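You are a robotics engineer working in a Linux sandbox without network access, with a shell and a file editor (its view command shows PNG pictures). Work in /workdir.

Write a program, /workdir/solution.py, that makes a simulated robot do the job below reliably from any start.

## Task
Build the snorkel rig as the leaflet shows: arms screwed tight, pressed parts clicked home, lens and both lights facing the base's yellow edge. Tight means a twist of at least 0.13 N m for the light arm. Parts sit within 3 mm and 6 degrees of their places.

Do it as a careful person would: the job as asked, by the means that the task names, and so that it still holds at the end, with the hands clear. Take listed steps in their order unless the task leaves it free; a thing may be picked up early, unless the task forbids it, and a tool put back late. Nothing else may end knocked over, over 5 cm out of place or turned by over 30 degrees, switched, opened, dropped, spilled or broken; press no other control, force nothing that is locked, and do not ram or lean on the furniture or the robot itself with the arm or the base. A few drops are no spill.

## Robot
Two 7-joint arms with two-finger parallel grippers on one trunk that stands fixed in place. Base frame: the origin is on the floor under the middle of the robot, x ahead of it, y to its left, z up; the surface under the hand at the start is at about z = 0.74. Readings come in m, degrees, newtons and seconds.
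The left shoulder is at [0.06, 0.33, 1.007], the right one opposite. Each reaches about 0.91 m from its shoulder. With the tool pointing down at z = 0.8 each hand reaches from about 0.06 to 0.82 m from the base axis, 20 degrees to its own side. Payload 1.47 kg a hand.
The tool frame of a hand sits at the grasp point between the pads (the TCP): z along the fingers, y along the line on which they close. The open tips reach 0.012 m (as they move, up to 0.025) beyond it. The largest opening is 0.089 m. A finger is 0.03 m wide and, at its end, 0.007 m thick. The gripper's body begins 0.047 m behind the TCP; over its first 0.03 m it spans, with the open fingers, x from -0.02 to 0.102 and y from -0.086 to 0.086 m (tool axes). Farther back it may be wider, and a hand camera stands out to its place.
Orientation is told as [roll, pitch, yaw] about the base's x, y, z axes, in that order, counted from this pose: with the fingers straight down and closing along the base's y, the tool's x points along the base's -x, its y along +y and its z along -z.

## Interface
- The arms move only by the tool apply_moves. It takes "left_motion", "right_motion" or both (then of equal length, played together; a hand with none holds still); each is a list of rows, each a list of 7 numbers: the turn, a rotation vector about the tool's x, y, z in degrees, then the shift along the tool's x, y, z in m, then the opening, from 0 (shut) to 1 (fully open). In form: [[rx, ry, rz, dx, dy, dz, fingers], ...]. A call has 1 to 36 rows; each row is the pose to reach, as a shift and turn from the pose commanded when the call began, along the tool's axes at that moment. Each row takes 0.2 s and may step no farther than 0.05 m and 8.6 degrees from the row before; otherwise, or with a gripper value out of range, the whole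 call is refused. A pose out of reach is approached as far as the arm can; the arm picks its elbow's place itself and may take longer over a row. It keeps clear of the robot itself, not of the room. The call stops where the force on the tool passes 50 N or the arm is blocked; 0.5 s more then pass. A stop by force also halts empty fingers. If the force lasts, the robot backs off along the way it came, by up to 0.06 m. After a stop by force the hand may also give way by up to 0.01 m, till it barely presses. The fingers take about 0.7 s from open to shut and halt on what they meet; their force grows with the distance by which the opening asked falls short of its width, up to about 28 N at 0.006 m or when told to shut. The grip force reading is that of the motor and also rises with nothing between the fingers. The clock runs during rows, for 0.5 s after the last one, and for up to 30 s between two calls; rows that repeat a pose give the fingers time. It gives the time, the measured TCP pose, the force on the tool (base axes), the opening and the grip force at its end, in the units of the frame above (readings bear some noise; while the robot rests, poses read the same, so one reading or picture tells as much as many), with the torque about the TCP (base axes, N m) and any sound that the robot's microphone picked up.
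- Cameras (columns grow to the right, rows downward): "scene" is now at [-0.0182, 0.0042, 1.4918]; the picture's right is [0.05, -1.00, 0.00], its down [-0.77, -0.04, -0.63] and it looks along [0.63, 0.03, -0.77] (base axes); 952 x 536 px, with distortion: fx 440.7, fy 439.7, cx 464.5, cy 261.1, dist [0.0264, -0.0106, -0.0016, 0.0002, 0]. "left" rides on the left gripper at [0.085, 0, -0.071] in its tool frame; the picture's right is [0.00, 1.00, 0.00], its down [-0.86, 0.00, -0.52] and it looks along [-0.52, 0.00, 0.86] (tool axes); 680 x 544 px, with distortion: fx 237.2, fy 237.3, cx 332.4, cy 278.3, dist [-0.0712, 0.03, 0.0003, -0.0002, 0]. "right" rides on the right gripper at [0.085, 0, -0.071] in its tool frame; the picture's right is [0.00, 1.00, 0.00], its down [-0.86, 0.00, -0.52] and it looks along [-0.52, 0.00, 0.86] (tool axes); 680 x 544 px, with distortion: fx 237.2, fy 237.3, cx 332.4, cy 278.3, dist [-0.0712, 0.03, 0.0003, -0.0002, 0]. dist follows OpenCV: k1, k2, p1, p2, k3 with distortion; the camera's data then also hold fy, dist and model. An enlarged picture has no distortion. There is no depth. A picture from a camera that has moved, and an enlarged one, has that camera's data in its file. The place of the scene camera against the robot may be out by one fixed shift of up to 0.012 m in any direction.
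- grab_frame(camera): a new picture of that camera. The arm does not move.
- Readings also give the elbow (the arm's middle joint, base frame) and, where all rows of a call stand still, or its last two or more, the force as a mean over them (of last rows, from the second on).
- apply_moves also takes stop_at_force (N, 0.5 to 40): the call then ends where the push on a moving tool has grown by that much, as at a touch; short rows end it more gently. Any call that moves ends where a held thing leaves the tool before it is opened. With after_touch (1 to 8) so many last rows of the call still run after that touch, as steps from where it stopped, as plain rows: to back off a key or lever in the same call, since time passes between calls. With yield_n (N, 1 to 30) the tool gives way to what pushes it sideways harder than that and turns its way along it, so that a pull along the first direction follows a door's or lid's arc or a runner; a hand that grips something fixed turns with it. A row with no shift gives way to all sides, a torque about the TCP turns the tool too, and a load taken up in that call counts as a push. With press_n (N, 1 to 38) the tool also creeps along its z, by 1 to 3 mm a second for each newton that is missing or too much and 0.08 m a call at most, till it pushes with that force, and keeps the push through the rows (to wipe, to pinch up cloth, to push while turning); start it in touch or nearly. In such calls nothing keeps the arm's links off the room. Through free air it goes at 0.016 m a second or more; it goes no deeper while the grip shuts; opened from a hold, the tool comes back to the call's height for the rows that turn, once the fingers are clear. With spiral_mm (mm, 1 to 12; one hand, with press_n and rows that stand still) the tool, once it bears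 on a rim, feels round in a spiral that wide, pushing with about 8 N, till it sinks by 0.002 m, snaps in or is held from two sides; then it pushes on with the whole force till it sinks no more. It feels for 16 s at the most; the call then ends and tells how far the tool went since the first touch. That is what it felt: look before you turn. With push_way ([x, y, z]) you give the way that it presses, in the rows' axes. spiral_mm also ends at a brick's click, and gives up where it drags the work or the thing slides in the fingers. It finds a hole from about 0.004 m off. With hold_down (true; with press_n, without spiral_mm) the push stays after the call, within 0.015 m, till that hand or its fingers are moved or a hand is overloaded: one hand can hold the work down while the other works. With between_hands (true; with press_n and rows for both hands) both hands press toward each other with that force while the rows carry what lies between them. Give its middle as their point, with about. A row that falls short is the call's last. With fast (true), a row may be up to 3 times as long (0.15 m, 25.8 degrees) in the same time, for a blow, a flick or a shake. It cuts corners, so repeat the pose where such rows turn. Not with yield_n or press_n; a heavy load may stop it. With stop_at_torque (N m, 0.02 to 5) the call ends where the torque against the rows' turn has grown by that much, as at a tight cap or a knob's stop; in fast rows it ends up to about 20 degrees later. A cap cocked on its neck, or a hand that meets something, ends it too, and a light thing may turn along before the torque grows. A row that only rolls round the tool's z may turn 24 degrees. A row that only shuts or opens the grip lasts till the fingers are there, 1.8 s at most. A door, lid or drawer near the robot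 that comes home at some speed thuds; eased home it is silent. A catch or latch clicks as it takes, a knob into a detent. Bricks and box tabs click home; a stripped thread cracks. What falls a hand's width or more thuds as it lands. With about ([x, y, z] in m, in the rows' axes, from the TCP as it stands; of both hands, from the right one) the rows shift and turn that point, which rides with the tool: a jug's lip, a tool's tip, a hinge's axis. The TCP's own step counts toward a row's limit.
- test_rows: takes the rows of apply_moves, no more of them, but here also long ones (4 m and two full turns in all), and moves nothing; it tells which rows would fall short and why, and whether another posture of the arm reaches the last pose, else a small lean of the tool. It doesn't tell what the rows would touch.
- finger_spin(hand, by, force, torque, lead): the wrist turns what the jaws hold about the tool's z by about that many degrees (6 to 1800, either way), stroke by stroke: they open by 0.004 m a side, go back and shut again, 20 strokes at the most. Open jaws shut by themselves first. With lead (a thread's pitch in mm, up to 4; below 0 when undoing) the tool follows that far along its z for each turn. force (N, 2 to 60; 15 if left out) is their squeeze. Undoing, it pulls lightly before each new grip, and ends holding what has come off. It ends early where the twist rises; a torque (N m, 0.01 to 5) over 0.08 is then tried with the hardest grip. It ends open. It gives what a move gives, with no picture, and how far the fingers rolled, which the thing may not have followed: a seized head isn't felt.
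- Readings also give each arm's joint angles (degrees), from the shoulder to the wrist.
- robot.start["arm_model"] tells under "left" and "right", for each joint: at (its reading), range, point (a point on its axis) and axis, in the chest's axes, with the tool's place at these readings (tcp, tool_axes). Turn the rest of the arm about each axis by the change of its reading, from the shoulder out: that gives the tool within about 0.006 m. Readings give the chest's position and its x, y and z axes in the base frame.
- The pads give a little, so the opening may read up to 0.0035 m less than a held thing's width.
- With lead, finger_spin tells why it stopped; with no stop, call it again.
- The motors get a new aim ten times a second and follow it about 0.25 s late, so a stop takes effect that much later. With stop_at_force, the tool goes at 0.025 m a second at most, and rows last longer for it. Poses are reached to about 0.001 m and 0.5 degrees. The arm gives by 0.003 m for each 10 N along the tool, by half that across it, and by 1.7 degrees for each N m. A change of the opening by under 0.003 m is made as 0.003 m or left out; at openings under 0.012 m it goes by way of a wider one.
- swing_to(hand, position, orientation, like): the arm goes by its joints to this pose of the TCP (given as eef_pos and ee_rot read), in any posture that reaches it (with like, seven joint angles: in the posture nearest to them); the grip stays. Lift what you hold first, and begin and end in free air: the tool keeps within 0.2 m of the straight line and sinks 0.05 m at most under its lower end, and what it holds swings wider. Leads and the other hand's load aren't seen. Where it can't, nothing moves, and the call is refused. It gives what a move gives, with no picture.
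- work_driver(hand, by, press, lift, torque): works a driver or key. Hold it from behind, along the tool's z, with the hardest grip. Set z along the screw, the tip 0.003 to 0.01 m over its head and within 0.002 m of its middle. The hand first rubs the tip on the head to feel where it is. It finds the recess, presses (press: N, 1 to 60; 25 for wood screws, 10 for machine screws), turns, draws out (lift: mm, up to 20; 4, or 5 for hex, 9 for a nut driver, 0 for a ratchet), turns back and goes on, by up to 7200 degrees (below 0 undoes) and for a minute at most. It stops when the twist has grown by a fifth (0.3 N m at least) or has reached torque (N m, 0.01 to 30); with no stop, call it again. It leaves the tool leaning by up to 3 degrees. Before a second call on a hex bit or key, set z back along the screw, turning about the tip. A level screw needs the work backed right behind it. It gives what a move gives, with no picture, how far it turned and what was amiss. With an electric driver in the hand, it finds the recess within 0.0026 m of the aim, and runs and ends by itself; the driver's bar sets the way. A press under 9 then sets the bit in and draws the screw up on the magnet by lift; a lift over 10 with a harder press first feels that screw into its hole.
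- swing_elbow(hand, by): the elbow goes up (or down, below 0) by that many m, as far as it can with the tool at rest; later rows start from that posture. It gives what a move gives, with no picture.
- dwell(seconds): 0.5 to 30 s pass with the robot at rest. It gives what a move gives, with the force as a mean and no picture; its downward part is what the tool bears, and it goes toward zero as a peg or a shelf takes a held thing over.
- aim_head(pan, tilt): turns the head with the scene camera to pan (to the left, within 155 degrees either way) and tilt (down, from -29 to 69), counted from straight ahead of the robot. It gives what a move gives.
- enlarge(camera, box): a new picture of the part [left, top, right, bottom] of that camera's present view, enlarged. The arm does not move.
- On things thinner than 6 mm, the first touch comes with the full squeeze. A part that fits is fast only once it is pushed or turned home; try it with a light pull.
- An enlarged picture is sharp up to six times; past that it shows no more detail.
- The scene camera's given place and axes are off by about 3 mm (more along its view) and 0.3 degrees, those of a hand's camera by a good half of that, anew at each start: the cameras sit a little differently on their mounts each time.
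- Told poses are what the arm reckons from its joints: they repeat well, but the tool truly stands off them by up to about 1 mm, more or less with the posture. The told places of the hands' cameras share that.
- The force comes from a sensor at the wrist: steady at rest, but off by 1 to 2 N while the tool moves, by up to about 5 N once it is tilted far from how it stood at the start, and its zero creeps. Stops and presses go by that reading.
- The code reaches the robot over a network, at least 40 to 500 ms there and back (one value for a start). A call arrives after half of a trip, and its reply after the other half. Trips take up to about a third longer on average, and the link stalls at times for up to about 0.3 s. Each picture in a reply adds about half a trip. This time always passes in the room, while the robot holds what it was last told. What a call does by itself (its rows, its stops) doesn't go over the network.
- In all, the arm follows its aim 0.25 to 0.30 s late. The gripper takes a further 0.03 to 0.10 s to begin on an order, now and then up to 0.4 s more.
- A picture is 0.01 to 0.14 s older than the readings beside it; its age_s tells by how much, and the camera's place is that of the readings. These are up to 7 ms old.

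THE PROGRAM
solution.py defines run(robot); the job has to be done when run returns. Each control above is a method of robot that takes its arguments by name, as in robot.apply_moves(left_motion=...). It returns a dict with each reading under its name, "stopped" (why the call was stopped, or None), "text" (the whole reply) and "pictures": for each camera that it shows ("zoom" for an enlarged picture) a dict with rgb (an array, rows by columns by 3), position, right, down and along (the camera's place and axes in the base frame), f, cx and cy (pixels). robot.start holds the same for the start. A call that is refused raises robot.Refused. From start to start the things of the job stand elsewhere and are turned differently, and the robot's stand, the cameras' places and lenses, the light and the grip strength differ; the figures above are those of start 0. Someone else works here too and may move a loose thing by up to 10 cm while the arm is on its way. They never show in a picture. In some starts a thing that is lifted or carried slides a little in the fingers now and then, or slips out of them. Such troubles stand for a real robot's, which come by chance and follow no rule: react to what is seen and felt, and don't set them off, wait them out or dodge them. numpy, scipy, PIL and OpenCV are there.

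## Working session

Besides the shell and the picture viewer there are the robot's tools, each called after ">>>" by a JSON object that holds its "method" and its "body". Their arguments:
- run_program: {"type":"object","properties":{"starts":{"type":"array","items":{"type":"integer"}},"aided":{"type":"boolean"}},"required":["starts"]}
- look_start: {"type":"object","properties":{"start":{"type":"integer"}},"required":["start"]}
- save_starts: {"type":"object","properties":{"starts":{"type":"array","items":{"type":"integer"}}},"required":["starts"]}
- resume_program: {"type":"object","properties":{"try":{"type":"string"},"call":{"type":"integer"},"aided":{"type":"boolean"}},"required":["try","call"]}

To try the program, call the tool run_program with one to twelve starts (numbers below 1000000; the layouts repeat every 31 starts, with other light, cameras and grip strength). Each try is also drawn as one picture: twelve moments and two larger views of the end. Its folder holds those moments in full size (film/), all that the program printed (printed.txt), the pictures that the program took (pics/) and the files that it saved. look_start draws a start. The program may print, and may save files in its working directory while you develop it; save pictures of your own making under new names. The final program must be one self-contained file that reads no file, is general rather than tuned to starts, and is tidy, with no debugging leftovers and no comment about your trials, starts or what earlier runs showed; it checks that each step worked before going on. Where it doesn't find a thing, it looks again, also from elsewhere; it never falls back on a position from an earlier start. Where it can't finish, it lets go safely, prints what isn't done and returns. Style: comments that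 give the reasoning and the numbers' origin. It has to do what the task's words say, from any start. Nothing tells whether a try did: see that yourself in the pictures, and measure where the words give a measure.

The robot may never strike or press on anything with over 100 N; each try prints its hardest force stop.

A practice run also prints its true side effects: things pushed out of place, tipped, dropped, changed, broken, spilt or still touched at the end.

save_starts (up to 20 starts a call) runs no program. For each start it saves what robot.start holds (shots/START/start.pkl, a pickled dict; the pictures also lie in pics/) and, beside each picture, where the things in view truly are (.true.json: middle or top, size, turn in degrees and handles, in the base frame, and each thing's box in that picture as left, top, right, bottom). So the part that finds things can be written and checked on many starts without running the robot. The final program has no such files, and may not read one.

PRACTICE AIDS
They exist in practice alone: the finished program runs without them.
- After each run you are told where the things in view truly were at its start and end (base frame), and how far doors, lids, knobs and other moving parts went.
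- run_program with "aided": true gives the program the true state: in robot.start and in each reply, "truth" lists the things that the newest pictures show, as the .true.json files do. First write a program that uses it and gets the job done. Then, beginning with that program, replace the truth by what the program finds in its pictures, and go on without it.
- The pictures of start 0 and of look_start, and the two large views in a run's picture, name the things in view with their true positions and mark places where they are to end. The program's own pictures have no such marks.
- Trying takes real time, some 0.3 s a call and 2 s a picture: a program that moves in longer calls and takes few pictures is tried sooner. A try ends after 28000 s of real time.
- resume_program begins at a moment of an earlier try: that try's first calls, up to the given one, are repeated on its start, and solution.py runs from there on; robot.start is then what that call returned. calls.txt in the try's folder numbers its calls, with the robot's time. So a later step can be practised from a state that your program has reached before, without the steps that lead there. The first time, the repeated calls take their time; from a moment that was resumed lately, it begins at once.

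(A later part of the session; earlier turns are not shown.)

```bash
cd /workdir; W=230 dev/lg 020_start39 | awk '$1+0>=255 && $1+0<=560' | head -90; grep -n -i "force\|stop" runs/020_start39/calls.txt | head -20
```

```text
255c137 inspect filter r d[0.4 -0.3 -0.1]r[-0.2 -0.6 0.3] 0.95 n2 err[0 -1.8 -0.2]y-0t0/0 #28
260c141 DROP filter at [505 -145 896]y-140l[0 0] 3/10
265c143 NOGO r [429 78 914]y-170l[0 0] 4s q[-24 85 110 106 -79 107 62] at [458 -11 920]y-158l[0 0] the filter slipped out of the hand
265c143 TROUBLE the filter slipped out of the hand
265c143 ===== filter [-8 -26.6 14.4] cpu60
270c145 swing r [-92 91 149 112 -58 143 76] [-142 52 136 119 -34 101 40] 2s 
270c150 SEEK far 1s filter:0.94 [500.8 -169.5 743.3]y46.3l89.6 err[-1.8 -1 1.5]t90/90 #29
270c150 STUDY filter
280c152 go l [451 -117 844]y131l[0 0] 10s 
280c153 inspect filter l [503.4 -169.2 743.4]y46.1l90.0 d[2.7 0.4 -0.2]r[-2.1 1.5 -0.1] 0.9 n1 err[0.9 -0.6 1.3]t90/90 #30
292c157 go r [409 -134 843]y-66l[0 0] 12s 
292c158 inspect filter r [503.2 -169.4 741.8]y46.3l89.1 d[-0.3 -0.3 -0.9]r[0.7 0.8 0.2] 0.92 n2 err[0.6 -0.9 0.4]t90/89 #31
292c158 ROUTE filter 6.3s r39(5.2)d3w21 r50(4.9)d3w21 r0(1.0)d8w5 r0(1.0)d8w5
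307c161 go r [435 -104 817]y136l[-27 -28] 15s 
307c162 inspect filter r [503.2 -169.4 741.9]y-133.6l89.0 d[0 0 0]r[0 0 0] 0.81 n3 err[0.6 -0.9 0.4]t90/89 #32
311c165 inspect filter r d[-0.8 1.5 1.6]r[-0.1 0 -0.5] 0.85 n3 err[-0.2 0.6 2 ]t90/89 #33
314c167 apply r [461.6 -128.3 773.9] F[0.0, 1.3, 0.9] Tz-0.11 w0.0 the force on the tool passed its limit at 50 N (the readings are from after the stop)
316c168 apply r [461.5 -128.4 774.4] F[0.1, 1.2, 1.2] Tz-0.11 w38.9 {'stops so far': '1, the hardest at 50 N'}
317c169 apply r [434.5 -101.9 821.1] F[0.3, 1.2, 0.8] Tz-0.12 w38.9 {'stops so far': '1, the hardest at 50 N'}
317c169 TROUBLE the jaws missed the filter
317c169 ===== filter [-8 -26.6 14.4] cpu70
321c170 apply r [319.6 -530 1099.9] F[0.0, 0.1, 0.5] Tz-0.02 w38.9 {'stops so far': '1, the hardest at 50 N'}
325c171 swing r [319.5 -529.6 1099.5] F[-0.3, 0.0, 0.2] Tz-0.02 w38.9 {'stops so far': '1, the hardest at 50 N'}
325c171 swing r [-8 -32 -21 122 -11 88 14] [-142 52 136 119 -34 101 40] 4s 
325c172 STUDY filter
331c174 apply l [450.6 -114.7 841.4] F[-0.4, -0.2, 0.1] Tz0.01 w88.8 {'stops so far': '1, the hardest at 50 N'}
333c175 apply l [452.1 -114.2 844.6] F[-0.1, 0.3, 0.3] Tz0.01 w88.8 {'stops so far': '1, the hardest at 50 N'}
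333c175 go l [452 -115 844]y131l[0 0] 8s 
333c176 inspect filter l [503.5 -170.5 743.5]y-134.1l90.0 d[1.2 -2.4 -0.6]r[-0.5 -0.8 0.1] 0.91 n1 err[-1 -1.8 1.5]t90/90 #34
338c177 apply l [318.3 530.8 1099.9] F[-0.1, 0.3, -0.5] Tz0.01 w88.8 {'stops so far': '1, the hardest at 50 N'}
339c178 apply r [320.4 -529.9 1100 ] F[-0.1, -0.1, 0.4] Tz-0.02 w88.3 {'stops so far': '1, the hardest at 50 N'}
345c180 apply r [464.4 -111.8 843.3] F[0.0, 0.0, 0.4] Tz-0.02 w88.3 {'stops so far': '1, the hardest at 50 N'}
345c180 go r [464 -111 844]y-67l[0 0] 12s 
345c181 inspect filter r [504 -169.8 741.2]y-134.3l90.3 d[0.7 0.8 -2.4]r[-0.1 -0.3 -0.2] 0.88 n2 err[-0.3 -1 -0.9]t90/90 #35
345c181 ROUTE filter 0.3s NONE
345c181 TROUBLE no grasp takes the filter home
345c181 ===== filter [-8 -26.6 14.4] cpu73
351c182 apply r [319.7 -530.7 1100.5] F[0.0, -0.3, 0.3] Tz-0.02 w88.3 {'stops so far': '1, the hardest at 50 N'}
351c183 STUDY filter
357c185 apply l [455.1 -116.5 841.9] F[-0.6, 0.3, 0.3] Tz0.0 w88.8 {'stops so far': '1, the hardest at 50 N'}
357c185 go l [454 -117 841]y131l[0 0] 7s 
357c186 inspect filter l [502.7 -170.1 743.4]y-134.1l90.1 d[-1.4 -0.4 2.3]r[0 0.2 0.2] 0.91 n1 err[-1.7 -1.4 1.4]t90/90 #36
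363c187 apply l [318.8 530.3 1100.4] F[-0.4, 0.2, 0.0] Tz0.01 w88.8 {'stops so far': '1, the hardest at 50 N'}
368c189 apply r [463.9 -111.2 842.4] F[-0.3, -0.4, 0.6] Tz-0.02 w88.3 {'stops so far': '1, the hardest at 50 N'}
368c189 go r [463 -111 843]y-66l[0 0] 11s 
368c190 inspect filter r [503 -169.6 742.6]y-134.2l90.2 d[0.4 0.5 -0.9]r[-0.2 0 0 ] 0.91 n2 err[-1.3 -0.9 0.5]t90/90 #37
368c190 ROUTE filter 6.5s r40(5.3)d3w21 r50(4.9)d3w21 r0(1.0)d8w5 r0(1.0)d8w5
377c191 apply r [463.7 -111.1 842.7] F[-0.1, -0.2, 0.5] Tz-0.02 w39.1 {'stops so far': '1, the hardest at 50 N'}
383c193 apply r [434.7 -103.5 815.3] F[0.2, 1.0, 0.9] Tz-0.1 w39.1 {'stops so far': '1, the hardest at 50 N'}
383c193 go r [434 -102 816]y136l[-28 -29] 15s 
383c194 inspect filter r [502.2 -169.5 738.7]y-135.0l84.8 d[-0.4 0.4 -0.7]r[2.8 4.8 -0.9] 0.73 n3 err[-1.7 -0.5 -0.2]t90/85 #38
386c195 apply r [449.9 -114.1 803.4] F[-0.1, 1.1, 1.0] Tz-0.07 w39.1 {'stops so far': '1, the hardest at 50 N'}
388c196 apply r [463.9 -130.5 773.1] F[0.2, 1.1, 1.0] Tz-0.09 w39.1 {'stops so far': '1, the hardest at 50 N'}
388c197 inspect filter r d[-0.2 2.2 3.9]r[-1.9 -4.1 1 ] 0.88 n3 err[-1.9 1.7 3.7]t90/89 #39
390c198 apply r [462.2 -128 773.1] F[0.4, 1.4, 1.1] Tz-0.13 w39.1 {'stops so far': '1, the hardest at 50 N'}
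392c199 apply r [462.6 -128.2 773.5] F[-0.2, 1.1, 0.8] Tz-0.08 w0.0 {'stops so far': '1, the hardest at 50 N'}
393c200 apply r [462.4 -128.3 773.4] F[0.0, 1.0, 1.0] Tz-0.08 w38.9 {'stops so far': '1, the hardest at 50 N'}
395c201 apply r [435.3 -102.6 820.1] F[0.0, 1.2, 0.8] Tz-0.1 w38.9 {'stops so far': '1, the hardest at 50 N'}
395c201 TROUBLE the jaws missed the filter
395c201 ===== filter [-8 -26.6 14.4] cpu82
398c202 apply r [320.5 -530.5 1100.7] F[0.1, -0.1, 0.0] Tz-0.03 w38.9 {'stops so far': '1, the hardest at 50 N'}
402c203 swing r [319.2 -530.3 1099.9] F[-0.4, -0.3, 0.1] Tz-0.01 w38.9 {'stops so far': '1, the hardest at 50 N'}
402c203 swing r [-9 -31 -21 122 -10 88 14] [-142 52 136 119 -34 101 40] 4s 
402c208 SEEK far 1s filter:0.93 [503.6 -169.9 743 ]y52.4l89.7 moved4 err[-1.3 -1.2 1.2]t90/90 #40
402c208 STUDY filter
412c210 apply l [451.3 -119.2 844.5] F[-0.6, 0.4, -0.1] Tz0.01 w88.8 {'stops so far': '1, the hardest at 50 N'}
412c210 go l [451 -120 843]y131l[0 0] 10s 
412c211 inspect filter l [504.8 -169.4 743.4]y52.0l90.0 d[1.4 0.7 0.3]r[-1.3 0.6 -0.4] 0.9 n1 err[0.1 -0.4 1.4]t90/90 #41
418c212 apply l [319.4 530 1100.5] F[-0.4, 0.3, 0.1] Tz0.01 w88.8 {'stops so far': '1, the hardest at 50 N'}
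419c213 apply r [320.5 -529.8 1100 ] F[0.1, -0.2, 0.2] Tz-0.02 w88.3 {'stops so far': '1, the hardest at 50 N'}
425c215 apply r [462.6 -111.5 843.2] F[-0.1, -0.1, 0.3] Tz-0.03 w88.3 {'stops so far': '1, the hardest at 50 N'}
425c215 go r [463 -112 843]y-67l[0 0] 13s 
425c216 inspect filter r [504.7 -169.7 744.1]y51.8l89.9 d[0 -0.2 0.7]r[0 0.1 -0.2] 0.92 n2 err[0 -0.6 2.2]t90/90 #42
425c216 ROUTE filter 6.2s r40(5.0)d3w21 r50(4.9)d3w21 r0(1.0)d8w5 r0(1.0)d8w5
433c217 apply r [462.5 -111.5 843.2] F[-0.1, -0.3, 0.3] Tz-0.03 w38.9 {'stops so far': '1, the hardest at 50 N'}
439c219 apply r [429 -110.5 817.5] F[-0.1, 1.0, 0.9] Tz-0.09 w38.9 {'stops so far': '1, the hardest at 50 N'}
439c219 go r [430 -110 818]y142l[-25 -31] 14s 
439c220 inspect filter r [504.9 -169.5 744.2]y-128.1l89.9 d[0.1 0.1 0 ]r[0 0 0.2] 0.79 n3 err[0.1 -0.6 2.2]t90/90 #43
441c221 apply r [439.1 -118.1 801.9] F[0.1, 1.1, 1.0] Tz-0.11 w38.9 {'stops so far': '1, the hardest at 50 N'}
444c222 apply r [457.8 -132.1 773.4] F[0.3, 1.1, 1.0] Tz-0.11 w38.9 {'stops so far': '1, the hardest at 50 N'}
444c223 inspect filter r d[0.2 0.5 0.3]r[0.3 0.2 0.2] 0.9 n3 err[0.3 -0.1 2.5]t90/90 #44
445c224 apply r [458.9 -133.5 771.6] F[0.2, 0.9, 0.7] Tz-0.1 w38.9 {'stops so far': '1, the hardest at 50 N'}
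447c225 apply r [459.7 -133.5 771.8] F[0.2, 0.9, 1.2] Tz-0.09 w22.1 {'stops so far': '1, the hardest at 50 N'}
449c226 apply r [458.9 -133 806.9] F[0.1, 1.1, 0.7] Tz-0.11 w22.1 {'stops so far': '1, the hardest at 50 N'}
449c226 ROUTE filter held 5.6s r50(4.4)d3w21 r0(1.0)d8w5 r0(1.0)d8w5
460c228 apply r [364.4 -425.8 822.6] F[-0.7, 0.1, 0.4] Tz0.02 w22.1 {'stops so far': '1, the hardest at 50 N'}
460c228 go r [364 -426 822]y-150l[-25 43] 11s 
460c229 hold filter w22.1 d[-0.2 0 -0.1]r[-0.1 -0.7 0.2] [0.93] err[1.9 0.9 0.3]y-0t1/1 #45
461c230 apply r [363.4 -425.9 817.5] F[-0.6, 0.0, 0.4] Tz0.01 w22.1 {'stops so far': '1, the hardest at 50 N'}
463c231 apply r [363.4 -425.9 800.8] F[-1.1, 0.0, 0.3] Tz0.04 w22.1 {'stops so far': '1, the hardest at 50 N'}
```

```bash
cd /workdir; cat src/30_hand.py
```

```text
# ----------------------------------------------------------------------------------------------
# The hands
# ----------------------------------------------------------------------------------------------

HANGING = np.diag([-1.0, 1.0, -1.0])  # the tool's axes at roll = pitch = yaw = 0
WIDEST = 0.089
MOST_ROWS = 36
HOME_JOINTS = np.array([-140.0, 55, 145, 127, -30, 100, 35])  # elbow up and out, each joint well inside its range
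UPPER_ARM = Shape(lambda s: s.rod(95, (-90, 300)), 30.0)  # from the shoulder, as wide as the head sees it
GIVE = np.array([0.15, 0.15, 0.3]) * MM  # for each newton, along the tool's axes, as the robot's description has it
THREAD_LEAD = 1.25  # mm a turn, as on the posts' 8 mm threads
TWIST = 0.19  # N m: safely over the 0.13 asked for, and under what the pads can hold


class Trouble(Exception):
    """A move didn't do what it should; the table is looked over and the step is taken up again."""


def tool_axes(yaw, lean=(0.0, 0.0)):
    """The tool turned by yaw about the vertical, then leaned by a level rotation vector (degrees)."""
    return Rotation.from_rotvec([*lean, 0], degrees=True).as_matrix() @ turn(UP, yaw) @ HANGING


def yaw_and_lean(T):
    axis = np.cross(-UP, T[:3, 2])
    lean = unit(axis) * np.degrees(np.arctan2(np.linalg.norm(axis), -T[2, 2]))
    return yaw_of(Rotation.from_rotvec(-lean, degrees=True).as_matrix() @ T[:3, :3] @ HANGING), lean[:2]


class Hand:
    """One arm with its gripper: keeps the readings and turns wanted poses into rows."""

    def __init__(self, robot, name):
        self.robot, self.name = robot, name
        self.side = 1 if name == "left" else -1
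        self.shoulder = np.array([0.06, 0.33 * self.side, 1.007])
        self.clicked = False
        self.read(robot.start)
        # The commanded pose. The arm follows it more closely than the readings' noise of 0.3 mm.
        self.aim = self.pose
        self.unloaded = self.force
        self.fingers = 1.0
        self.held = self.hold = None  # the thing in the jaws, and its pose in the tool's frame
        self.width = self.firmness = None  # of that grasp
        # Out to its own side, where neither the hand nor the arm hides the table from the head.
        self.home = pose((0.32, 0.53 * self.side, 1.1), tool_axes(180 + 40 * self.side))
        self.camera = HandCamera(self)

    def read(self, reply):
        def value(key):
            return np.array(reply[f"{self.name}_{key}"], float)
        axes = Rotation.from_euler("xyz", value("ee_rot"), degrees=True).as_matrix() @ HANGING
        self.pose = pose(value("eef_pos"), axes)
        self.force, self.opening, self.joints = value("wrist_force"), float(value("opening")), value("joint angles")
        self.elbow = value("elbow")
        self.clicked |= bool(re.search("snap|click", str(reply.get("heard"))))
        return reply

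    def upper_arm(self):
        return UPPER_ARM, pose(self.shoulder, resting(self.shoulder - self.elbow).T)

    def wrist(self, tcp, along, forearm=None):
        """Where the forearm ends: 0.247 m up the tool and 0.076 m aside, by robot.start["arm_model"].

        Aside is toward the side that the forearm comes from, which for a stretched arm is the shoulder's.
        """
        axle = tcp - 0.247 * along
        inward = self.shoulder - axle if forearm is None else forearm
        return axle + 0.076 * unit(inward - along * (inward * along).sum(-1, keepdims=True))

    def wrists(self, T):
        """The places where the wrist may be for a tool pose, since the arm picks its elbow's place itself:
        raised, and swung to either side. The links of 0.298 and 0.351 m tell how steep the forearm is."""
        straight = self.wrist(T[:3, 3], T[:3, 2])
        span, inward = np.linalg.norm(self.shoulder - straight), unit(self.shoulder - straight)
        steep = np.arccos(min(1.0, (span ** 2 + 0.351 ** 2 - 0.298 ** 2) / (2 * span * 0.351))) + np.radians(13)
        aside, swing = unit(np.cross(inward, UP)), np.radians([[-40], [0], [40]])
        raised = np.cos(swing) * np.cross(aside, inward) + np.sin(swing) * aside
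        return np.vstack([straight, self.wrist(T[:3, 3], T[:3, 2], np.cos(steep) * inward + np.sin(steep) * raised)])

    def effort(self, T, slack=0.0, rolls=True):
        """How awkward tool poses are for this arm: about 0 at ease, 1 near a limit, infinite beyond.

        Upper arm and forearm make 0.648 m; the last joint ends with the camera toward the forearm.
        """
        tcp, along, camera = T[..., :3, 3], T[..., :3, 2], T[..., :3, 0]
        arm = self.wrist(tcp, along) - self.shoulder
        stretch, arm = np.linalg.norm(arm, axis=-1), unit(arm)
        bend = (arm * along).sum(-1)
        roll = np.degrees(np.arccos(np.clip((unit(arm - along * bend[..., None]) * camera).sum(-1), -1, 1))) * rolls
        beyond = (stretch > 0.644 + slack) | (stretch < 0.17 - slack) | (roll > 150)
        return np.where(beyond, np.inf, np.maximum(0, (stretch - 0.54) / 0.09) ** 2 + (roll / 150) ** 4 + 0.1 * roll / 150)

    def bearing(self, position):
        return np.degrees(np.arctan2(position[1] - self.shoulder[1], position[0] - self.shoulder[0]))

    def roll(self, T):
        """The wrist's turn for a pose, 0 with the camera straight away from the shoulder.

        The last joint ends at 175 degrees either way, so no move may take this through 180.
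        """
        return wrapped(yaw_and_lean(T)[0] - self.bearing(T[:3, 3]) - 180)

    def present_roll(self):
        roll = self.roll(self.aim)
        return roll - 360 * np.round((roll - self.side * self.joints[6]) / 360)

    def steps(self, poses, metres=0.048, degrees=8.0):
        """Poses a row apart along straight lines from the present aim through these poses."""
        here, roll, out = self.aim, self.present_roll(), []
        for there in poses:
            lean, next_lean = yaw_and_lean(here)[1], yaw_and_lean(there)[1]
            next_roll = self.roll(there)
            if abs(wrapped(next_roll - roll)) < 25 and abs(roll + wrapped(next_roll - roll)) < 205:
                next_roll = roll + wrapped(next_roll - roll)
            yaw = roll + self.bearing(here[:3, 3]) + 180
            spin = next_roll + self.bearing(there[:3, 3]) + 180 - yaw
            swing = abs(spin) + np.linalg.norm(next_lean - lean)
            n = int(np.ceil(max(distance(here, there) / metres, swing / degrees, 1)))
            out += [pose(here[:3, 3] + (there[:3, 3] - here[:3, 3]) * t, tool_axes(yaw + spin * t, lean + (next_lean - lean) * t))
                    for t in np.arange(1, n + 1) / n]
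            here, roll = there, next_roll
        return out

    def rows(self, poses):
        """Rows for these poses. A turn is counted on past 180 degrees, so that it doesn't go back the long way."""
        rows, last = [], np.zeros(3)
        for move in (inverse(self.aim) @ T for T in poses):
            vector = Rotation.from_matrix(move[:3, :3]).as_rotvec(degrees=True)
            last = min(vector, vector - 360 * unit(vector), key=lambda v: np.linalg.norm(v - last))
            rows.append([*map(float, last), *map(float, move[:3, 3]), self.fingers])
        return rows

    def reaches(self, poses):
        """Whether the arm, from its present posture, could follow these poses to within 8 mm and 3 degrees."""
        poses = poses[::-1][::-(-len(poses) // MOST_ROWS)][::-1]
        text = self.robot.test_rows(**{f"{self.name}_motion": self.rows(poses)})["text"]
        return all(float(metres) < 0.008 and float(degrees) < 3
                   for metres, degrees in re.findall(r"short by ([\d.]+) m and ([\d.]+) degrees", text))

    def play(self, poses, **options):
        """Plays poses as rows; gives why the arm stopped, or None. Jaws that close right up have lost their part."""
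        stopped = None
        for i in range(0, len(poses), MOST_ROWS):
            chunk = poses[i:i + MOST_ROWS]
            stopped = self.read(self.robot.apply_moves(**{f"{self.name}_motion": self.rows(chunk)}, **options))["stopped"]
            self.aim = self.pose if stopped else chunk[-1]
            if self.held and self.opening < 0.5 * self.width:
                thing, self.held = self.held, None
                hanging = self.pose @ self.hold
                thing.lose(thing.kind.lying(hanging[:3, :3], *carry(hanging, thing.kind.shape.middle)[:2], TABLE_Z))
                raise Trouble(f"the {thing.kind.name} slipped out of the hand")
            if stopped:
                break
        return stopped

    def follow(self, poses):
        """Goes through free air by poses a row apart and comes to rest; tells whether it got there.

        An arm that falls short doesn't stop the call, so only the readings tell. One that meets
        something goes two rows back along its way.
        """
        way = [self.aim, *poses]
        for i in range(0, len(poses), MOST_ROWS - 1):
            stretch = poses[i:i + MOST_ROWS - 1]
            for attempt in itertools.count():
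                if self.play([*stretch, stretch[-1]]):
                    reached = np.argmin([distance(T, self.aim) + 0.005 * angle_between(T, self.aim) for T in way])
                    self.play(self.steps([way[max(0, reached - 2)]]))
                    return False
                if distance(self.pose, self.aim) < 2 * MM and angle_between(self.pose, self.aim) < 1.5:
                    break
                self.aim = self.pose
                stretch = self.steps(stretch[-1:])
                if attempt == 2 or len(stretch) > 4:
                    return False
        return True

    def move(self, *poses, metres=0.048):
        if not self.follow(self.steps(poses, metres)):
            raise Trouble(f"the {self.name} hand didn't get through")

    def feel(self, by, metres=0.002, force=4):
        """Shifts straight by a vector till the hand touches something; tells whether it did.

        A stop comes 0.25 s late, so at 2 mm a row a touch of 4 N peaks at some 12 N.
        """
        start, n = self.aim, max(1, int(np.ceil(np.linalg.norm(by) / metres)))
        stopped = self.play([shifted(start, by * t) for t in np.arange(1, n + 1) / n], stop_at_force=force)
        if stopped and "row's line" in stopped:
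            self.aim = shifted(start, unit(by) * (unit(by) @ (self.pose - start)[:3, 3]))
        return bool(stopped)

    def grope(self, by, metres):
        """As feel, but a touch counts only if it comes again, since the force reading jitters on the move."""
        goal = self.aim[:3, 3] + by
        for attempt in range(4):
            before = self.aim
            if not self.feel(goal - before[:3, 3], 0.002 if attempt % 2 else metres):
                return False
            if attempt and distance(before, self.aim) < 1.2 * MM:
                break
        return True

    def load(self):
        return self.force - self.unloaded

    def bear(self, push):
        """One step toward pushing straight down with this force.

        A plain push would also shove sideways by half as much, since the arm gives unevenly.
        """
        axes = self.aim[:3, :3]
        self.play([shifted(self.aim, axes @ (GIVE * ((self.load() - push * UP) @ axes)))] * 2)

    def set_opening(self, width):
        fingers = float(np.clip(width / WIDEST, 0, 1))
        if fingers != self.fingers or abs(width - self.opening) > 3 * MM:
            self.fingers = fingers
            self.play([self.aim])

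    def swing_home(self):
        """Goes home by the joints, which also undoes a posture that has drifted toward their limits."""
        angles = Rotation.from_matrix(self.home[:3, :3] @ HANGING).as_euler("xyz", degrees=True)
        with contextlib.suppress(self.robot.Refused):
            self.read(self.robot.swing_to(hand=self.name, position=self.home[:3, 3].tolist(),
                                          orientation=angles.tolist(), like=HOME_JOINTS.tolist()))
            self.aim = self.pose
        if distance(self.aim, self.home) > 0.02:
            self.move(self.home)

    def spin(self, degrees):
        """Turns what the jaws hold on its thread by up to so many degrees; gives whether it came tight, and how far it went."""
        reply = self.read(self.robot.finger_spin(hand=self.name, by=degrees, lead=np.copysign(THREAD_LEAD, degrees),
                                                 torque=TWIST))
        self.aim = self.pose
        return "torque" in str(reply["stopped"]), reply.get("fingers rolled", 0)
```

```bash
cd /workdir; W=200 dev/lg 020_start33 | head -75; cat dev/trace.py | head -80
```

```text
0c2 mount left d[-1.1 0.3 2.3]r[0 0 -0.1] 0.74
9c4 swing l [-54 -49 37 126 28 96 155] [-142 52 136 119 -34 101 40] 4s 
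9c6 mount right d[-0.8 -0.1 -0.9]r[0.1 0 0 ] 0.79
19c8 swing r [36 -10 3 101 0 89 -141] [-142 52 136 119 -34 101 40] 5s 
20c14 SEEK far 23s rest:0.00 housing:0.63 #1
55c16 go l [561 49 865]y-177l[0 0] 34s 
55c17 inspect base l [611 57.3 741 ]y-87.1l0.1 d[4.5 5.8 1 ]r[0 -0.3 -0.3] 0.75 n1 err[-0.2 -1.7 1 ]y-0t0/0 #2
60c19 set up met0.59 base[-0.2 -1.7 1 float[1 -0.2 0 float[-1.1 -1.4 0 float[-1.4 -2 0 float[0.8 1.1 0 grip[0.7 0.2 0.3 grip[0.2 0.1 0.3 lid[-0.3 -1.2 -0.1 cartridge[-1.1 -1.2 0 level[0.4 -1.2 0.3 lig
60c19 ===== housing [0 0 11] cpu44
60c20 route housing 1.5s l10(1.2)d8w38 l10(2.0)d8w38
75c23 go l [474 -17 858]y55l[-8 6] 15s 
75c24 inspect housing l [469.9 -29 740.4]y54.7l0.2 d[3.7 0.2 0.5]r[-0.1 -0.2 0.1] 0.86 n1 err[-0.9 -0.7 0.5]y-0t0/0 #3
81c27 inspect housing l d[0.2 0.1 -0.2]r[-0.1 0.3 0.3] 0.78 n2 err[-0.7 -0.7 0.3]y-0t0/0 #4
95c32 apply l [587.5 28 835.4] F[0.2, 0.6, -0.4] Tz0.01 w0.0 the held thing left the tool
95c32 NOGO l [588 27 837]y-87l[10 0] 8s q[10 44 32 82 -31 70 142] at [588 28 835]y-87l[10 0] the housing slipped out of the hand
95c32 TROUBLE the housing slipped out of the hand
95c32 ===== housing [0 0 11] cpu49
104c34 swing l [-29 -29 -6 122 -3 86 6] [-142 52 136 119 -34 101 40] 5s 
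104c39 SEEK far 4s housing:0.69 [563.7 29.6 750 ]y-88.0l0.0 err[-3.8 -1.6 1 ]t26/0 #5
104c39 STUDY housing
115c41 go r [522 7 866]y-144l[0 0] 11s 
115c42 inspect housing r [577.4 30.2 752.6]y-87.1l25.1 d[5.5 0 -2.1]r[1.4 -25 0.8] 0.89 n1 err[1.6 -1.7 -1.1]t26/25 #6
122c44 go r [518 -44 863]y96l[0 0] 7s 
122c45 inspect housing r [578.2 30.4 753.8]y-87.4l25.9 d[0.5 0.3 0.9]r[0 -0.8 -0.3] 0.87 n2 err[2.2 -1.4 -0.2]t26/26 #7
122c45 route housing 0.9s r28(1.4)d8w38 r10(1.5)d8w38
131c48 go r [527 13 860]y-85l[12 -25] 10s 
131c49 inspect housing r [578.2 30.7 754.4]y-87.3l25.7 d[0 0.1 0.7]r[0.6 0.3 0.1] 0.87 n3 err[2.2 -1.3 0.5]t26/26 #8
137c52 inspect housing r d[0.1 -0.2 -0.4]r[-0.4 0.4 -0.1] 0.89 n3 err[2.3 -1.4 0.2]t26/25 #9
147c58 go r [588 27 837]y-87l[10 0] 4s 
147c61 hold housing w38.9 d[0.1 0 0.1]r[-0.4 0.1 0.6] [0.82 0.82] err[-2 -0.8 -0.1]y0t6/0 #10
147c61 rig d[-0.3 0.9 -0.2]r[0 0.1 0.6] met0.89/7 err[-0.4 -0.8 0.8]y1t0/0 #11
147c61 mouth base d[0 0 0.1]r[0 0 0] met0.93 #12
153c63 apply r d[0.8 0 3.6] F[-0.3, 0.5, 0.3] Tz0.0 w38.9 FORCE 
154c64 apply r d[0.8 0 3.6] F[0.0, 0.6, 0.1] Tz0.0 w38.9 
156c65 apply r d[0.8 0 3.6] F[-0.5, 0.7, 0.3] Tz0.0 w38.9 FORCE 
174c66 apply r {'press_n': 5, 'spiral_mm': 3} d[-0.9 -5.4 1.8] F[-6.7, 1.9, 4.8] Tz-0.03 w38.9 {'the right tool went since the first touch': [-0.0017, -0.0056, -0.0015]}
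175c67 apply r d[-1 -5.4 1.8] F[-8.3, 0.9, 10.9] Tz-0.06 w38.9 
176c68 apply r d[-1.1 -5.7 1.7] F[-4.6, 2.0, 7.2] Tz0.0 w38.9 
177c69 apply r d[-1.1 -5.5 1.7] F[-6.6, 0.3, 10.5] Tz-0.02 w38.9 
178c70 apply r d[-1.2 -5.6 1.6] F[-6.4, 0.1, 13.2] Tz-0.02 w38.9 
179c71 apply r d[-1.4 -5.8 1.5] F[-7.3, -0.8, 16.5] Tz-0.01 w38.9 
181c72 apply r d[-0.9 -5.4 0.3] F[-2.4, 1.0, 17.6] Tz0.17 w38.9 
182c73 apply r d[-0.5 -5.2 0 ] F[-4.3, -1.3, 24.7] Tz0.19 w38.9 
183c74 apply r d[-1.2 -5.6 0.4] F[0.9, 3.3, 13.5] Tz0.12 w38.9 
184c75 apply r d[-1.4 -5.7 0.5] F[1.9, 3.4, 6.6] Tz0.14 w38.9 
185c76 apply r d[-1.7 -6.5 1.2] F[2.0, 4.0, 3.7] Tz0.14 w38.9 
186c77 apply r d[-1.9 -6.5 1.4] F[2.0, 3.7, 2.1] Tz0.15 w38.9 
186c77 STUCK
191c81 go r [587 22 837]y-86l[10 1] 3s 
191c84 hold housing w38.9 d[0.2 0 -0.4]r[-0.1 0 -0.1] [0.84 0.84] err[-0.8 -1.9 0.3]y-0t5/0 #13
191c84 rig d[0.3 -1.3 -1 ]r[0 0.1 -1.4] met0.90/7 err[0.9 -1.5 -0.1]y0t0/0 #14
191c84 mouth base d[0 0 -0.1]r[0 -0.1 0 ] met0.96 #15
197c86 apply r d[0.2 1 5 ] F[-0.6, 0.4, -0.2] Tz0.0 w38.9 FORCE 
198c87 apply r d[-0.9 1 4.8] F[-0.5, 0.8, 0.0] Tz0.0 w38.9 
200c88 apply r d[-0.6 1 4.8] F[-0.2, 0.4, -0.5] Tz0.0 w38.9 FORCE 
214c89 apply r {'press_n': 5, 'spiral_mm': 3} d[-3.8 -5.2 3.2] F[-0.4, 0.4, 0.7] Tz0.02 w38.9 it sank and bears again, or is held from two sides
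215c90 apply r d[-3.6 -4.9 2 ] F[-2.8, -2.3, 5.9] Tz-0.09 w38.9 
216c91 apply r d[-3.6 -4.9 1.8] F[-2.4, -0.9, 5.3] Tz-0.09 w38.9 
218c92 apply r d[-3.7 -5 1.9] F[-1.4, -0.7, 7.8] Tz-0.07 w38.9 
219c93 apply r d[-3.6 -4.9 1.8] F[-3.1, -1.7, 11.5] Tz-0.07 w38.9 
220c94 apply r d[-3.3 -4.8 1.6] F[-4.6, -2.6, 15.8] Tz-0.11 w38.9 
221c95 apply r d[-3.2 -4.8 1.5] F[-4.9, -3.1, 20.8] Tz-0.1 w38.4 
222c96 apply r d[-3.1 -4.6 1.6] F[-4.7, -3.4, 24.7] Tz-0.12 w38.4 
223c97 apply r d[-3.8 -5.1 2.1] F[0.4, 0.9, 14.9] Tz-0.08 w38.4 
224c98 apply r d[-4.2 -5.3 2.2] F[1.6, 1.9, 7.4] Tz-0.04 w38.4 
226c99 apply r d[-4.4 -5.8 3.1] F[1.7, 2.3, 3.8] Tz-0.1 w38.4 
227c100 apply r d[-4.5 -5.7 3.2] F[2.0, 2.0, 2.7] Tz-0.09 w38.4 
227c100 STUCK
230c103 go r [583 17 835]y-87l[10 1] 2s 
230c106 hold housing w38.4 d[0 0 0]r[-0.2 0.3 0.1] [0.85 0.85] err[-1.6 -1.4 -0.1]y0t5/0 #16
230c106 rig d[0 -0.8 -0.4]r[0 0.1 2.1] met0.88/7 err[0.4 -1.2 -0.6]y0t0/0 #17
230c106 mouth base d[0 0 0]r[0 0 0] met0.95 #18
236c108 apply r d[0.3 1.2 5.6] F[-0.1, 0.6, 0.0] Tz0.01 w38.4 FORCE 
237c109 apply r d[0.3 1.2 5.6] F[0.0, 0.7, 0.0] Tz0.01 w38.4 
239c110 apply r d[0.8 1.5 5.7] F[-0.1, 0.4, 0.1] Tz-0.01 w38.4 FORCE 
# ---- dev tracing (never part of the final file)
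import pickle as _pk, time as _tm, traceback as _tb, os as _os
from PIL import Image as _Im, ImageDraw as _Dr
_LOG=open('log.txt','w'); _S=dict(t=0,n=0,calls=0,b=None,v=0); _os.makedirs('ov',exist_ok=True); _os.makedirs('cases',exist_ok=True)
np.set_printoptions(suppress=True,linewidth=250)
def say(*a): print(f"[{_S['t']:.0f}s c{_S['calls']}]",*a,file=_LOG,flush=True)
def mm(v): return np.round(np.asarray(v)*1e3,1)
def fp(T): return 'None' if T is None else f"{mm(T[:3,3])}y{yaw_of(T):.1f}l{lean_of(T):.1f}"
def ft(T): y,l=yaw_and_lean(T); return f"{mm(T[:3,3]).round().astype(int)}y{y:.0f}l{np.round(l).astype(int)}"
def fd(A,B,about=None): d=offset_from(A,B,B[:3,3] if about is None else about); return f"d{mm(d[3:])}r{np.degrees(d[:3]).round(1)}"
_NAMES={'rig base':'base','white dive camera':'camera','anti-fog cartridge':'cartridge','dive filter':'filter','bridge bar':'bar','blue grip':'grip','orange float':'float','dive housing':'housing','housing lid':'lid','bubble level':'level','light arm':'arm','dive light':'light'}
class _Robot:
    def __init__(s,r): s._r=r
    def __getattr__(s,k):
        f=getattr(s._r,k)
        if k in('start','Refused'): return f
        def g(**kw):
            _S['calls']+=1
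            try: r=f(**kw)
            except s._r.Refused as x: say('REFUSED',k,str(x)[:200]); raise
            _S['text']=r.get('text',''); _S['t']=r.get('clock',_S['t']) or _S['t']
            if 'truth' in r: _S['truth']=r['truth']
            if k in('apply_moves','finger_spin','swing_to','dwell'):
                h=kw.get('hand') or ('left' if 'left_motion' in kw else 'right'); o={a:b for a,b in kw.items() if not a.endswith('_motion') and a not in('position','orientation','like','hand','push_way','stop_at_force')}
                extra={a:b for a,b in r.items() if not a.startswith(('left','right','chest','head','truth','pictures','text','clock','stopped'))}
                st=r['stopped']; st='FORCE' if st and 'as much as was asked' in st and k=='apply_moves' else st
                if o or (st and st!='FORCE') or extra or k=='finger_spin' or _S.get('tool') is not None:
                    at=fd(pose(r[h+'_eef_pos'],_S['tool'][:3,:3]),_S['tool']).split('r')[0] if _S.get('tool') is not None else mm(r[h+'_eef_pos'])
                    say(f"   {k[:5]} {h[0]} {o or ''} {at} F{r[h+'_wrist_force']} Tz{r[h+'_wrist_torque'][2]} w{r[h+'_opening']*1e3:.1f} {st or ''} {extra or ''}")
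            return r
        return g
def _draw(view,things,tag,zone=None):
    im=_Im.fromarray((view.rgb*1.4).clip(0,255).astype('uint8')); d=_Dr.Draw(im)
    for i,(s,T) in enumerate(things):
        p,a,w,o=view.edges_of(s,T,[*things[:i],*things[i+1:]])
        for (u,v),oo in zip(view.project(p),o): d.rectangle([u,v,u+1,v+1] if view.size[0]<900 else [u,v,u,v],fill=(0,255,255) if oo.any() else (255,0,255))
    _S['n']+=1; d.text((4,16),f"{_S['n']} {tag}",fill=(255,255,0)); im.save(f"ov/{_S['n']:03d}_{tag}.jpg",quality=88); return f"#{_S['n']}"
def _pv(v): return dict(png=cv2.imencode('.png',v.rgb)[1],pose=v.pose,f=v.focal[1],c=v.centre)
def _case(tag,b,hand,views,**k):
    _pk.dump(dict(tag=tag,views=[_pv(v) for v in views],things=[(t.kind.name,t.loose,t.seat) for t in b.things],rim=b.rim,truth=_S.get('truth',[]),
        hand=hand and dict(name=hand.name,aim=hand.aim,pose=hand.pose,opening=hand.opening,hold=hand.hold,held=hand.held and b.things.index(hand.held),width=hand.width,rgb=hand.camera.table_rgb,on_tool=hand.camera.on_tool),**k),open(f"cases/{_S['n']:03d}_{tag}.pkl",'wb'))
def _wrap(cls,name,before=None,after=None):
    if not hasattr(cls,name): return
    f=getattr(cls,name)
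    def g(self,*a,**k):
        c=before(self,*a) if before else None; err=r=None
        try: r=f(self,*a,**k); return r
        except Trouble as e: err=e; raise
        except Exception as e:
            if name in('fill','set_up','park'): say('EXC',_tb.format_exc()[-700:]); print('EXC',repr(e)[:100])
            err=e; raise
        finally:
            try: after and after(self,c,r,err,*a)
            except Exception: say('trace error',_tb.format_exc()[-300:])
    setattr(cls,name,g)
def _truth_err(kind,T):
    c=[t for t in _S.get('truth',[]) if _NAMES.get(t['name'])==kind.name]
    if not c or T is None: return ''
    h=carry(T,kind.shape.hull); m=(h.min(0)+h.max(0))/2 if _S.get('bbox') else carry(T,kind.shape.middle); t=min(c,key=lambda t:np.linalg.norm(m-t['centre']))
    return f"err{mm(m-t['centre'])}"+(f"y{wrapped(yaw_of(T)-t['yaw'],kind.period):.0f}" if kind.period and t['tilt']<20 else '')+f"t{t['tilt']}/{lean_of(T):.0f}" if np.linalg.norm(m-t['centre'])<.04 else ''
_sc=Finder.score
def _score(s,kind,T,*a):
    r=_sc(s,kind,T,*a); _S['sc'].append((r[0],T,s.view,r[1])); return r
Finder.score=_score; _S['sc']=[]
_fit=fit
def fit(views,things,known,reach=3*MM,others=(),prior=None,zone=None):
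    r=_fit(views,things,known,reach,others,prior,zone); _S['fit']=(views,things,prior,r); _S['mets'].append(r[1]); return r
_S['mets']=[]
def _reset(x=None): _S['sc']=[]; _S['mets']=[]; return x
def _a_pin(s,c,r,e,finder,thing,radius):
    k,T=thing.kind,thing.pose; h=_S['hand']
    say('LOW inspect' if r<.62 else 'inspect',k.name,h.name[0],fp(T) if radius>.02 else '',fd(T,c,carry(c,k.shape.middle)),round(r,2),f'n{len(thing.views)}',_truth_err(k,T),_draw(finder.view,[(k.shape,T)],'in_'+k.name))
    _case('in_'+k.name,s,h,[finder.view],index=s.things.index(thing),before=c,T=T)
def _a_hold(s,c,r,e,hand,*a):
    k=hand.held.kind; T=hand.aim@hand.hold; sc=[x[0] for x in _S['sc']]; vs=_S['fit'][0]
    say('SLID hold' if r else 'hold',k.name,f'w{hand.opening*1e3:.1f}',fd(hand.hold,c,np.array([0,0,.019])),np.round([sc[0],max(sc[1:])] if len(sc)>1 else sc,2),_truth_err(k,T),e or '',_draw(vs[0],[(k.shape,T)],'hold_'+k.name))
    _case('hold_'+k.name,s.bench,hand,vs,before=c)
def _a_rig(s,c,r,e,vs,others):
    b=s.bench; m=_S['mets']; say('LOW rig' if max(m)<.5 else 'rig',fd(b.base.pose,c),f'met{max(m):.2f}/{len(m)}',_truth_err(b.base.kind,b.base.pose),e or '',_draw(vs[0],[b.base.body,*b.riders(b.base,b.base.pose),*others],'rig')); _S['wide']=vs
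def _a_sight(s,c,r,e,hand,seat):
```

```bash
cd /workdir; W=200 dev/lg 020_start33 | sed -n 76,125p; grep -c STUCK runs/01[5-9]*/log.txt runs/020*/log.txt | grep -v ":0"
```

```text
248c111 apply r {'press_n': 5, 'spiral_mm': 3} d[-2.7 0 4 ] F[-0.3, 1.1, 0.9] Tz0.01 w38.4 it sank and bears again, or is held from two sides
250c112 apply r d[-2.2 0.2 4.1] F[0.0, 0.5, 0.7] Tz0.01 w38.4 FORCE 
250c112 STUCK
252c113 TROUBLE the housing doesn't go in
252c113 ===== housing [0 0 11] cpu67
255c115 apply r [592.3 16.2 925.3] F[-0.3, 0.7, -0.4] Tz-0.01 w0.0 the held thing left the tool
255c115 NOGO r [436 -307 824]y-179l[1 -10] 3s q[-118 -38 136 83 38 68 -76] at [592 16 925]y-93l[10 0] the housing slipped out of the hand
255c115 TROUBLE the housing slipped out of the hand
255c115 ===== housing [0 0 11] cpu68
259c121 SEEK far 10s housing:0.00 #19
259c121 strays [(63, [254.0, 646.0, 746.0]), (42, [751.0, -7.0, 747.0])]
259c121 HUNT housing
278c124 go l [562 65 866]y152l[0 0] 19s 
278c125 LOW verify housing loose d[0.5 0.9 2 ]r[0.2 -1.4 0.1] [0.62 0.65 1 ] err[0.9 -2 0.3]y0t0/1 #20
278c125 route housing 1.3s l1(1.5)d6w38 l0(1.5)d6w38
284c128 go l [607 48 873]y94l[-1 0] 6s 
284c129 inspect housing l [607.4 45.5 752.3]y-86.2l0.2 d[-0.1 0.2 0 ]r[1.2 0.2 -0.5] 0.71 n2 err[0.8 -1.9 0.3]y-0t0/0 #21
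288c132 inspect housing l d[0.1 0 0.2]r[-0.1 0.1 0.1] 0.73 n3 err[0.9 -1.9 0.5]y-0t0/0 #22
293c135 apply l d[-0.8 -0.9 1.5] F[-0.3, 0.1, 0.4] Tz0.01 w38.1 FORCE 
294c136 apply l d[-0.6 -1 1.4] F[-0.9, 0.8, 3.6] Tz0.01 w38.1 
296c137 apply l d[-0.5 -1.1 1.3] F[-1.1, 2.0, 7.9] Tz-0.01 w38.1 
297c138 apply l d[-0.4 -1.1 1.3] F[-2.2, 2.1, 12.1] Tz0.0 w38.1 
298c139 apply l d[-0.3 -1.1 1.2] F[-4.7, 4.4, 19.0] Tz-0.02 w38.1 
299c140 apply l d[-0.7 -0.5 0.4] F[-5.5, 5.2, 22.4] Tz-0.05 w38.1 {'heard': 'snap'}
300c141 apply l d[-0.7 -0.4 0.4] F[0.7, -0.8, 11.5] Tz-0.01 w38.1 
303c144 verify housing seated d[-1 -0.7 -0.2]r[0.4 0.3 -0.4] [0.65 0.67 1 ] err[-1.6 -1.6 -0.8]y-0t0/0 #23
303c144 ===== cartridge [33.2 0 14.8] cpu82
309c146 route cartridge 1.8s r0(1.2)d12w29 r0(1.5)d12w29
316c149 go r [579 -291 865]y136l[0 0] 8s 
316c150 inspect cartridge r [581.4 -290.8 740.2]y135.3l0.1 d[2.5 0.5 0.2]r[-0.2 0 -0.9] 0.96 n1 err[1.4 -0.7 0.2]y0t0/0 #24
320c153 inspect cartridge r d[0.6 -0.7 1.9]r[0.3 0.4 0 ] 0.86 n2 err[2 -1.5 2.1]y0t0/0 #25
326c157 DROP cartridge at [584 -107 952]y-132l[0 0] 14/23
331c158 apply r [584 -60.8 951.6] F[-0.8, 0.6, -0.5] Tz0.01 w36.7 {'heard': 'thud'}
332c159 NOGO r [585 -15 878]y-86l[0 0] 7s q[-128 -27 148 88 14 69 -53] at [583 -60 951]y-109l[0 0] the cartridge slipped out of the hand
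332c159 TROUBLE the cartridge slipped out of the hand
332c159 ===== cartridge [33.2 0 14.8] cpu87
336c165 SEEK far 0s cartridge:0.93 [581.8 -111 740 ]y48.3l0.1 err[-1.2 -1 0 ]y0t0/0 #26
336c165 STUDY cartridge
345c168 go r [545 -126 866]y-157l[0 0] 8s 
345c169 inspect cartridge r [583.8 -109.2 740.4]y48.3l0.4 d[1.8 1.6 0.4]r[0.4 -0.3 0 ] 0.85 n1 err[0.7 0.6 0.4]y0t0/0 #27
350c171 go r [496 -108 866]y-37l[0 0] 5s 
350c172 inspect cartridge r [583.9 -109.3 740.4]y48.2l0.4 d[0 -0.1 0 ]r[-0.1 -0.1 -0.1] 0.87 n2 err[0.7 0.6 0.4]y0t0/0 #28
350c172 route cartridge 2.4s r0(1.2)d12w29 r0(1.5)d12w29
358c175 go r [583 -110 866]y-132l[0 0] 8s 
358c176 inspect cartridge r [583 -109.3 740.6]y-131.8l0.8 d[-0.3 0 0.2]r[0 1 0] 0.86 n3 err[0.4 0.6 0.6]y0t0/1 #29
362c179 inspect cartridge r d[0.2 -0.3 0.4]r[0 -0.7 -0.3] 0.94 n3 err[0.6 0.3 1 ]y-0t0/0 #30
372c184 go r [585 -15 878]y-86l[0 0] 4s 
372c187 hold cartridge w28.8 d[-0.1 0.1 0 ]r[0 0.2 0 ] [0.94] err[1.3 -0.6 1.7]y0t0/0 #31
372c187 rig d[2.7 -0.1 1.9]r[0 0.1 -0.9] met0.64/7 err[1.4 -2.2 1.3]y-1t0/0 #32
372c187 mouth housing d[0.1 -0.1 -0.1]r[0 0 0.1] met0.62 #33
runs/015_start0/log.txt:1
runs/016_start0/log.txt:1
runs/016_start1/log.txt:1
runs/016_start17/log.txt:3
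runs/016_start34/log.txt:3
runs/017_start12/log.txt:1
runs/017_start9/log.txt:1
runs/018_start11/log.txt:1
runs/018_start12/log.txt:1
runs/019_start3/log.txt:1
runs/020_start33/log.txt:3
```

```bash
cd /workdir; for r in 016_start0 016_start1 016_start17 016_start34 017_start12 017_start9 018_start11 018_start12 019_start3; do echo "## $r"; W=150 dev/lg $r | grep -v "apply\| go \|swing\| rig \|mouth" | grep -B2 -A3 STUCK; done
```

```text
## 016_start0
1028c548 inspect light l d[0 0.1 0.3]r[-0.1 -0.1 0 ] 0.87 n3 err[-1.3 0.5 -0.1]t80/73 #127
1044c558 hold light w62.0 d[0.2 -0.2 0.2]r[-0.4 0 -0.3] [0.91] err[-1 -0.2 1.7]y1t7/0 #128
1062c572 STUCK
1069c581 hold light w62.0 d[0 0 0.1]r[-0.1 0.1 0 ] [0.91] err[-0.9 -0.1 0.6]y0t6/0 #131
1088c595 verify light seated d[0.7 -0.1 -2 ]r[0.2 1.3 -0.1] [0.93 0.93 1 ] err[-1 -1.3 -1.6]y1t0/1 #134
1088c595 ===== light [100 0 207.5] cpu178
## 016_start1
1169c550 SLID hold light w62.1 d[0.9 0.1 2.9]r[-0.4 -7.2 -0.9] [0.63 0.92] #125
1177c555 hold light w62.1 d[0 0 0]r[-0.1 0.2 -0.1] [0.9] #128
1193c559 STUCK
1197c565 SLID hold light w62.1 d[3.4 0 1.8]r[0.1 1 0.5] [0.58 0.93] #131
1204c570 hold light w62.1 d[0 0 0]r[-0.1 0 0 ] [0.91] #134
1227c582 verify light seated d[1 0.3 -0.6]r[0.4 2.1 -0.2] [0.93 0.93 1 ] #137
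## 016_start17
1188c498 inspect light l d[0.1 0.3 -0.2]r[0 0 0] 0.78 n3 #117
1199c506 hold light w61.9 d[0.6 0.1 0.3]r[0 -0.1 -0.1] [0.78 0.83] #118
1222c518 STUCK
1226c524 hold light w61.9 d[0 0 0]r[0.1 0 0.1] [0.8 0.83] #121
1248c536 STUCK
1252c542 hold light w61.9 d[-0.2 -0.1 0 ]r[0.1 0.1 0 ] [0.77 0.82] #124
1275c554 STUCK
1277c555 ===== light [-100 0 207.5] cpu244
1285c558 hold light w61.9 d[-0.3 -0.1 0 ]r[0.1 0.1 0.1] [0.74 0.78] #127
1296c565 inspect light l d[-6.2 10.6 -0.4]r[138.4 80.4 0 ] 0.89 n1 #128
## 016_start34
146c87 SLID hold cartridge w28.9 d[6.2 -0.3 4.4]r[-0.6 -10.9 -0.3] [0.77 0.92] err[2.8 1.2 -3.5]y-0t0/11 #18
150c92 hold cartridge w28.9 d[0 -0.4 0 ]r[-0.6 -0.1 -0.5] [0.96] err[3.6 -0.1 -3.2]y1t11/1 #21
164c98 STUCK
169c106 hold cartridge w28.9 d[-0.2 0 -0.1]r[-0.7 -0.2 -0.1] [0.96] err[2.6 -2 -3.4]y0t10/1 #24
189c112 STUCK
194c120 hold cartridge w28.9 d[0.2 -0.1 -0.2]r[-0.1 -1.8 -0.2] [0.94] err[3.7 -1.1 -2.4]y1t9/2 #27
212c126 STUCK
216c130 ===== cartridge [33.2 0 14.8] cpu47
221c134 hold cartridge w28.9 d[0.1 0 -0.1]r[0.1 -1.3 0.2] [0.75 0.81] err[-0.1 -3.5 -5 ]y1t10/1 #30
228c140 inspect cartridge l d[-2.7 8.5 -0.7]r[1.2 0.7 -0.8] 0.66 n1 err[7.3 -15.5 19.3]t90/1 #31
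## 017_start12
1236c373 inspect filter r d[-0.1 0.9 0 ]r[-1.4 -0.4 -3 ] 0.91 n3 err[-14.5 -4.5 1.7]y-1t0/32 #88
1244c381 hold filter w5.2 d[-0.3 0.1 -0.1]r[0.6 0.3 -0.8] [0.8 0.83] err[-13.8 -3.5 -5.7]t32/0 #89
1267c387 STUCK
1271c393 SLID hold filter w5.2 d[-2.4 0.1 4 ]r[0.1 0 -0.6] [0.79 0.83] err[-12.5 -3.2 -10.4]t32/0 #92
1271c393 ROUTE filter held 1.7s r30(5.7)d2w5 r0(0.9)d8w5 r0(1.0)d8w5
1277c395 NEAR r wrist off 33 gap 321 [504 -108 854]y-152l[14 -26] [-62 76 93 138 -102 63 56]
## 017_start9
954c434 inspect light l d[-0.2 -0.5 1.3]r[0.5 -2.4 0.5] 0.87 n3 #104
968c442 hold light w62.1 d[0.1 0 0.5]r[-0.6 0.1 -0.5] [0.94] #105
988c454 STUCK
992c460 hold light w62.1 d[0 0.1 0.1]r[-0.2 0.1 -0.3] [0.93] #108
1013c473 verify light seated d[0 -0.9 0.2]r[-0.5 0.9 -1.4] [0.94 0.94 1 ] #111
1013c473 ===== light [100 0 207.5] cpu144
## 018_start11
206c110 inspect lid r d[-0.1 0.3 -0.9]r[0.4 0.9 -0.7] 0.92 n2 err[0 0.9 0.5]y-1t0/2 #25
216c118 hold lid w44.7 d[0.2 -0.1 -1 ]r[0.1 0.1 -0.1] [0.84 0.86] err[0.3 0 0.3]y0t2/0 #26
246c124 STUCK
250c131 hold lid w44.7 d[-0.1 0 -0.1]r[0 -0.1 0.3] [0.86] err[-0.4 -0.7 1.8]y-0t1/0 #29
266c140 verify lid seated d[0.7 0.6 0.4]r[-0.4 -0.7 0.3] [0.94 0.94 1 ] err[0.9 -0.5 1.3]y1t0/1 #32
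266c140 ===== filter [-8 -26.6 14.4] cpu69
## 018_start12
120c53 inspect housing r [494 66.2 749.4]y10.7l0.2 d[-0.2 0.6 0.1]r[1.3 1.5 0 ] 0.65 n2 err[9.1 1.8 -5.6]y2t5/0 #10
125c56 inspect housing r d[0.4 0.3 0.9]r[-0.1 -0.2 0.1] 0.63 n3 err[9.5 2.2 -4.7]y2t5/1 #11
146c69 STUCK
150c75 SLID hold housing w42.4 d[-0.1 0.2 9 ]r[0.1 0 -0.4] [0.48 0.69] err[11.3 0.6 -12.8]y2t7/0 #12
150c75 ROUTE housing held 2.3s r0(8.0)d1w38 r0(1.5)d6w38 r0(1.5)d6w38
161c78 hold housing w42.4 d[0 0 0]r[0 0 -0.1] [0.46 0.56] err[11 4 -13]y1t7/0 #15
## 019_start3
681c390 LOW inspect arm l d[-0.1 -0.2 1.2]r[0.4 0 -0.2] 0.61 n3 #88
692c398 hold arm w15.6 d[0 0.2 0 ]r[0.2 -0.7 0 ] [0.77 0.8 ] #89
705c402 STUCK
712c407 TROUBLE the arm is caught
712c407 ===== arm [-100 0 104] cpu194
715c409 STUDY arm
```

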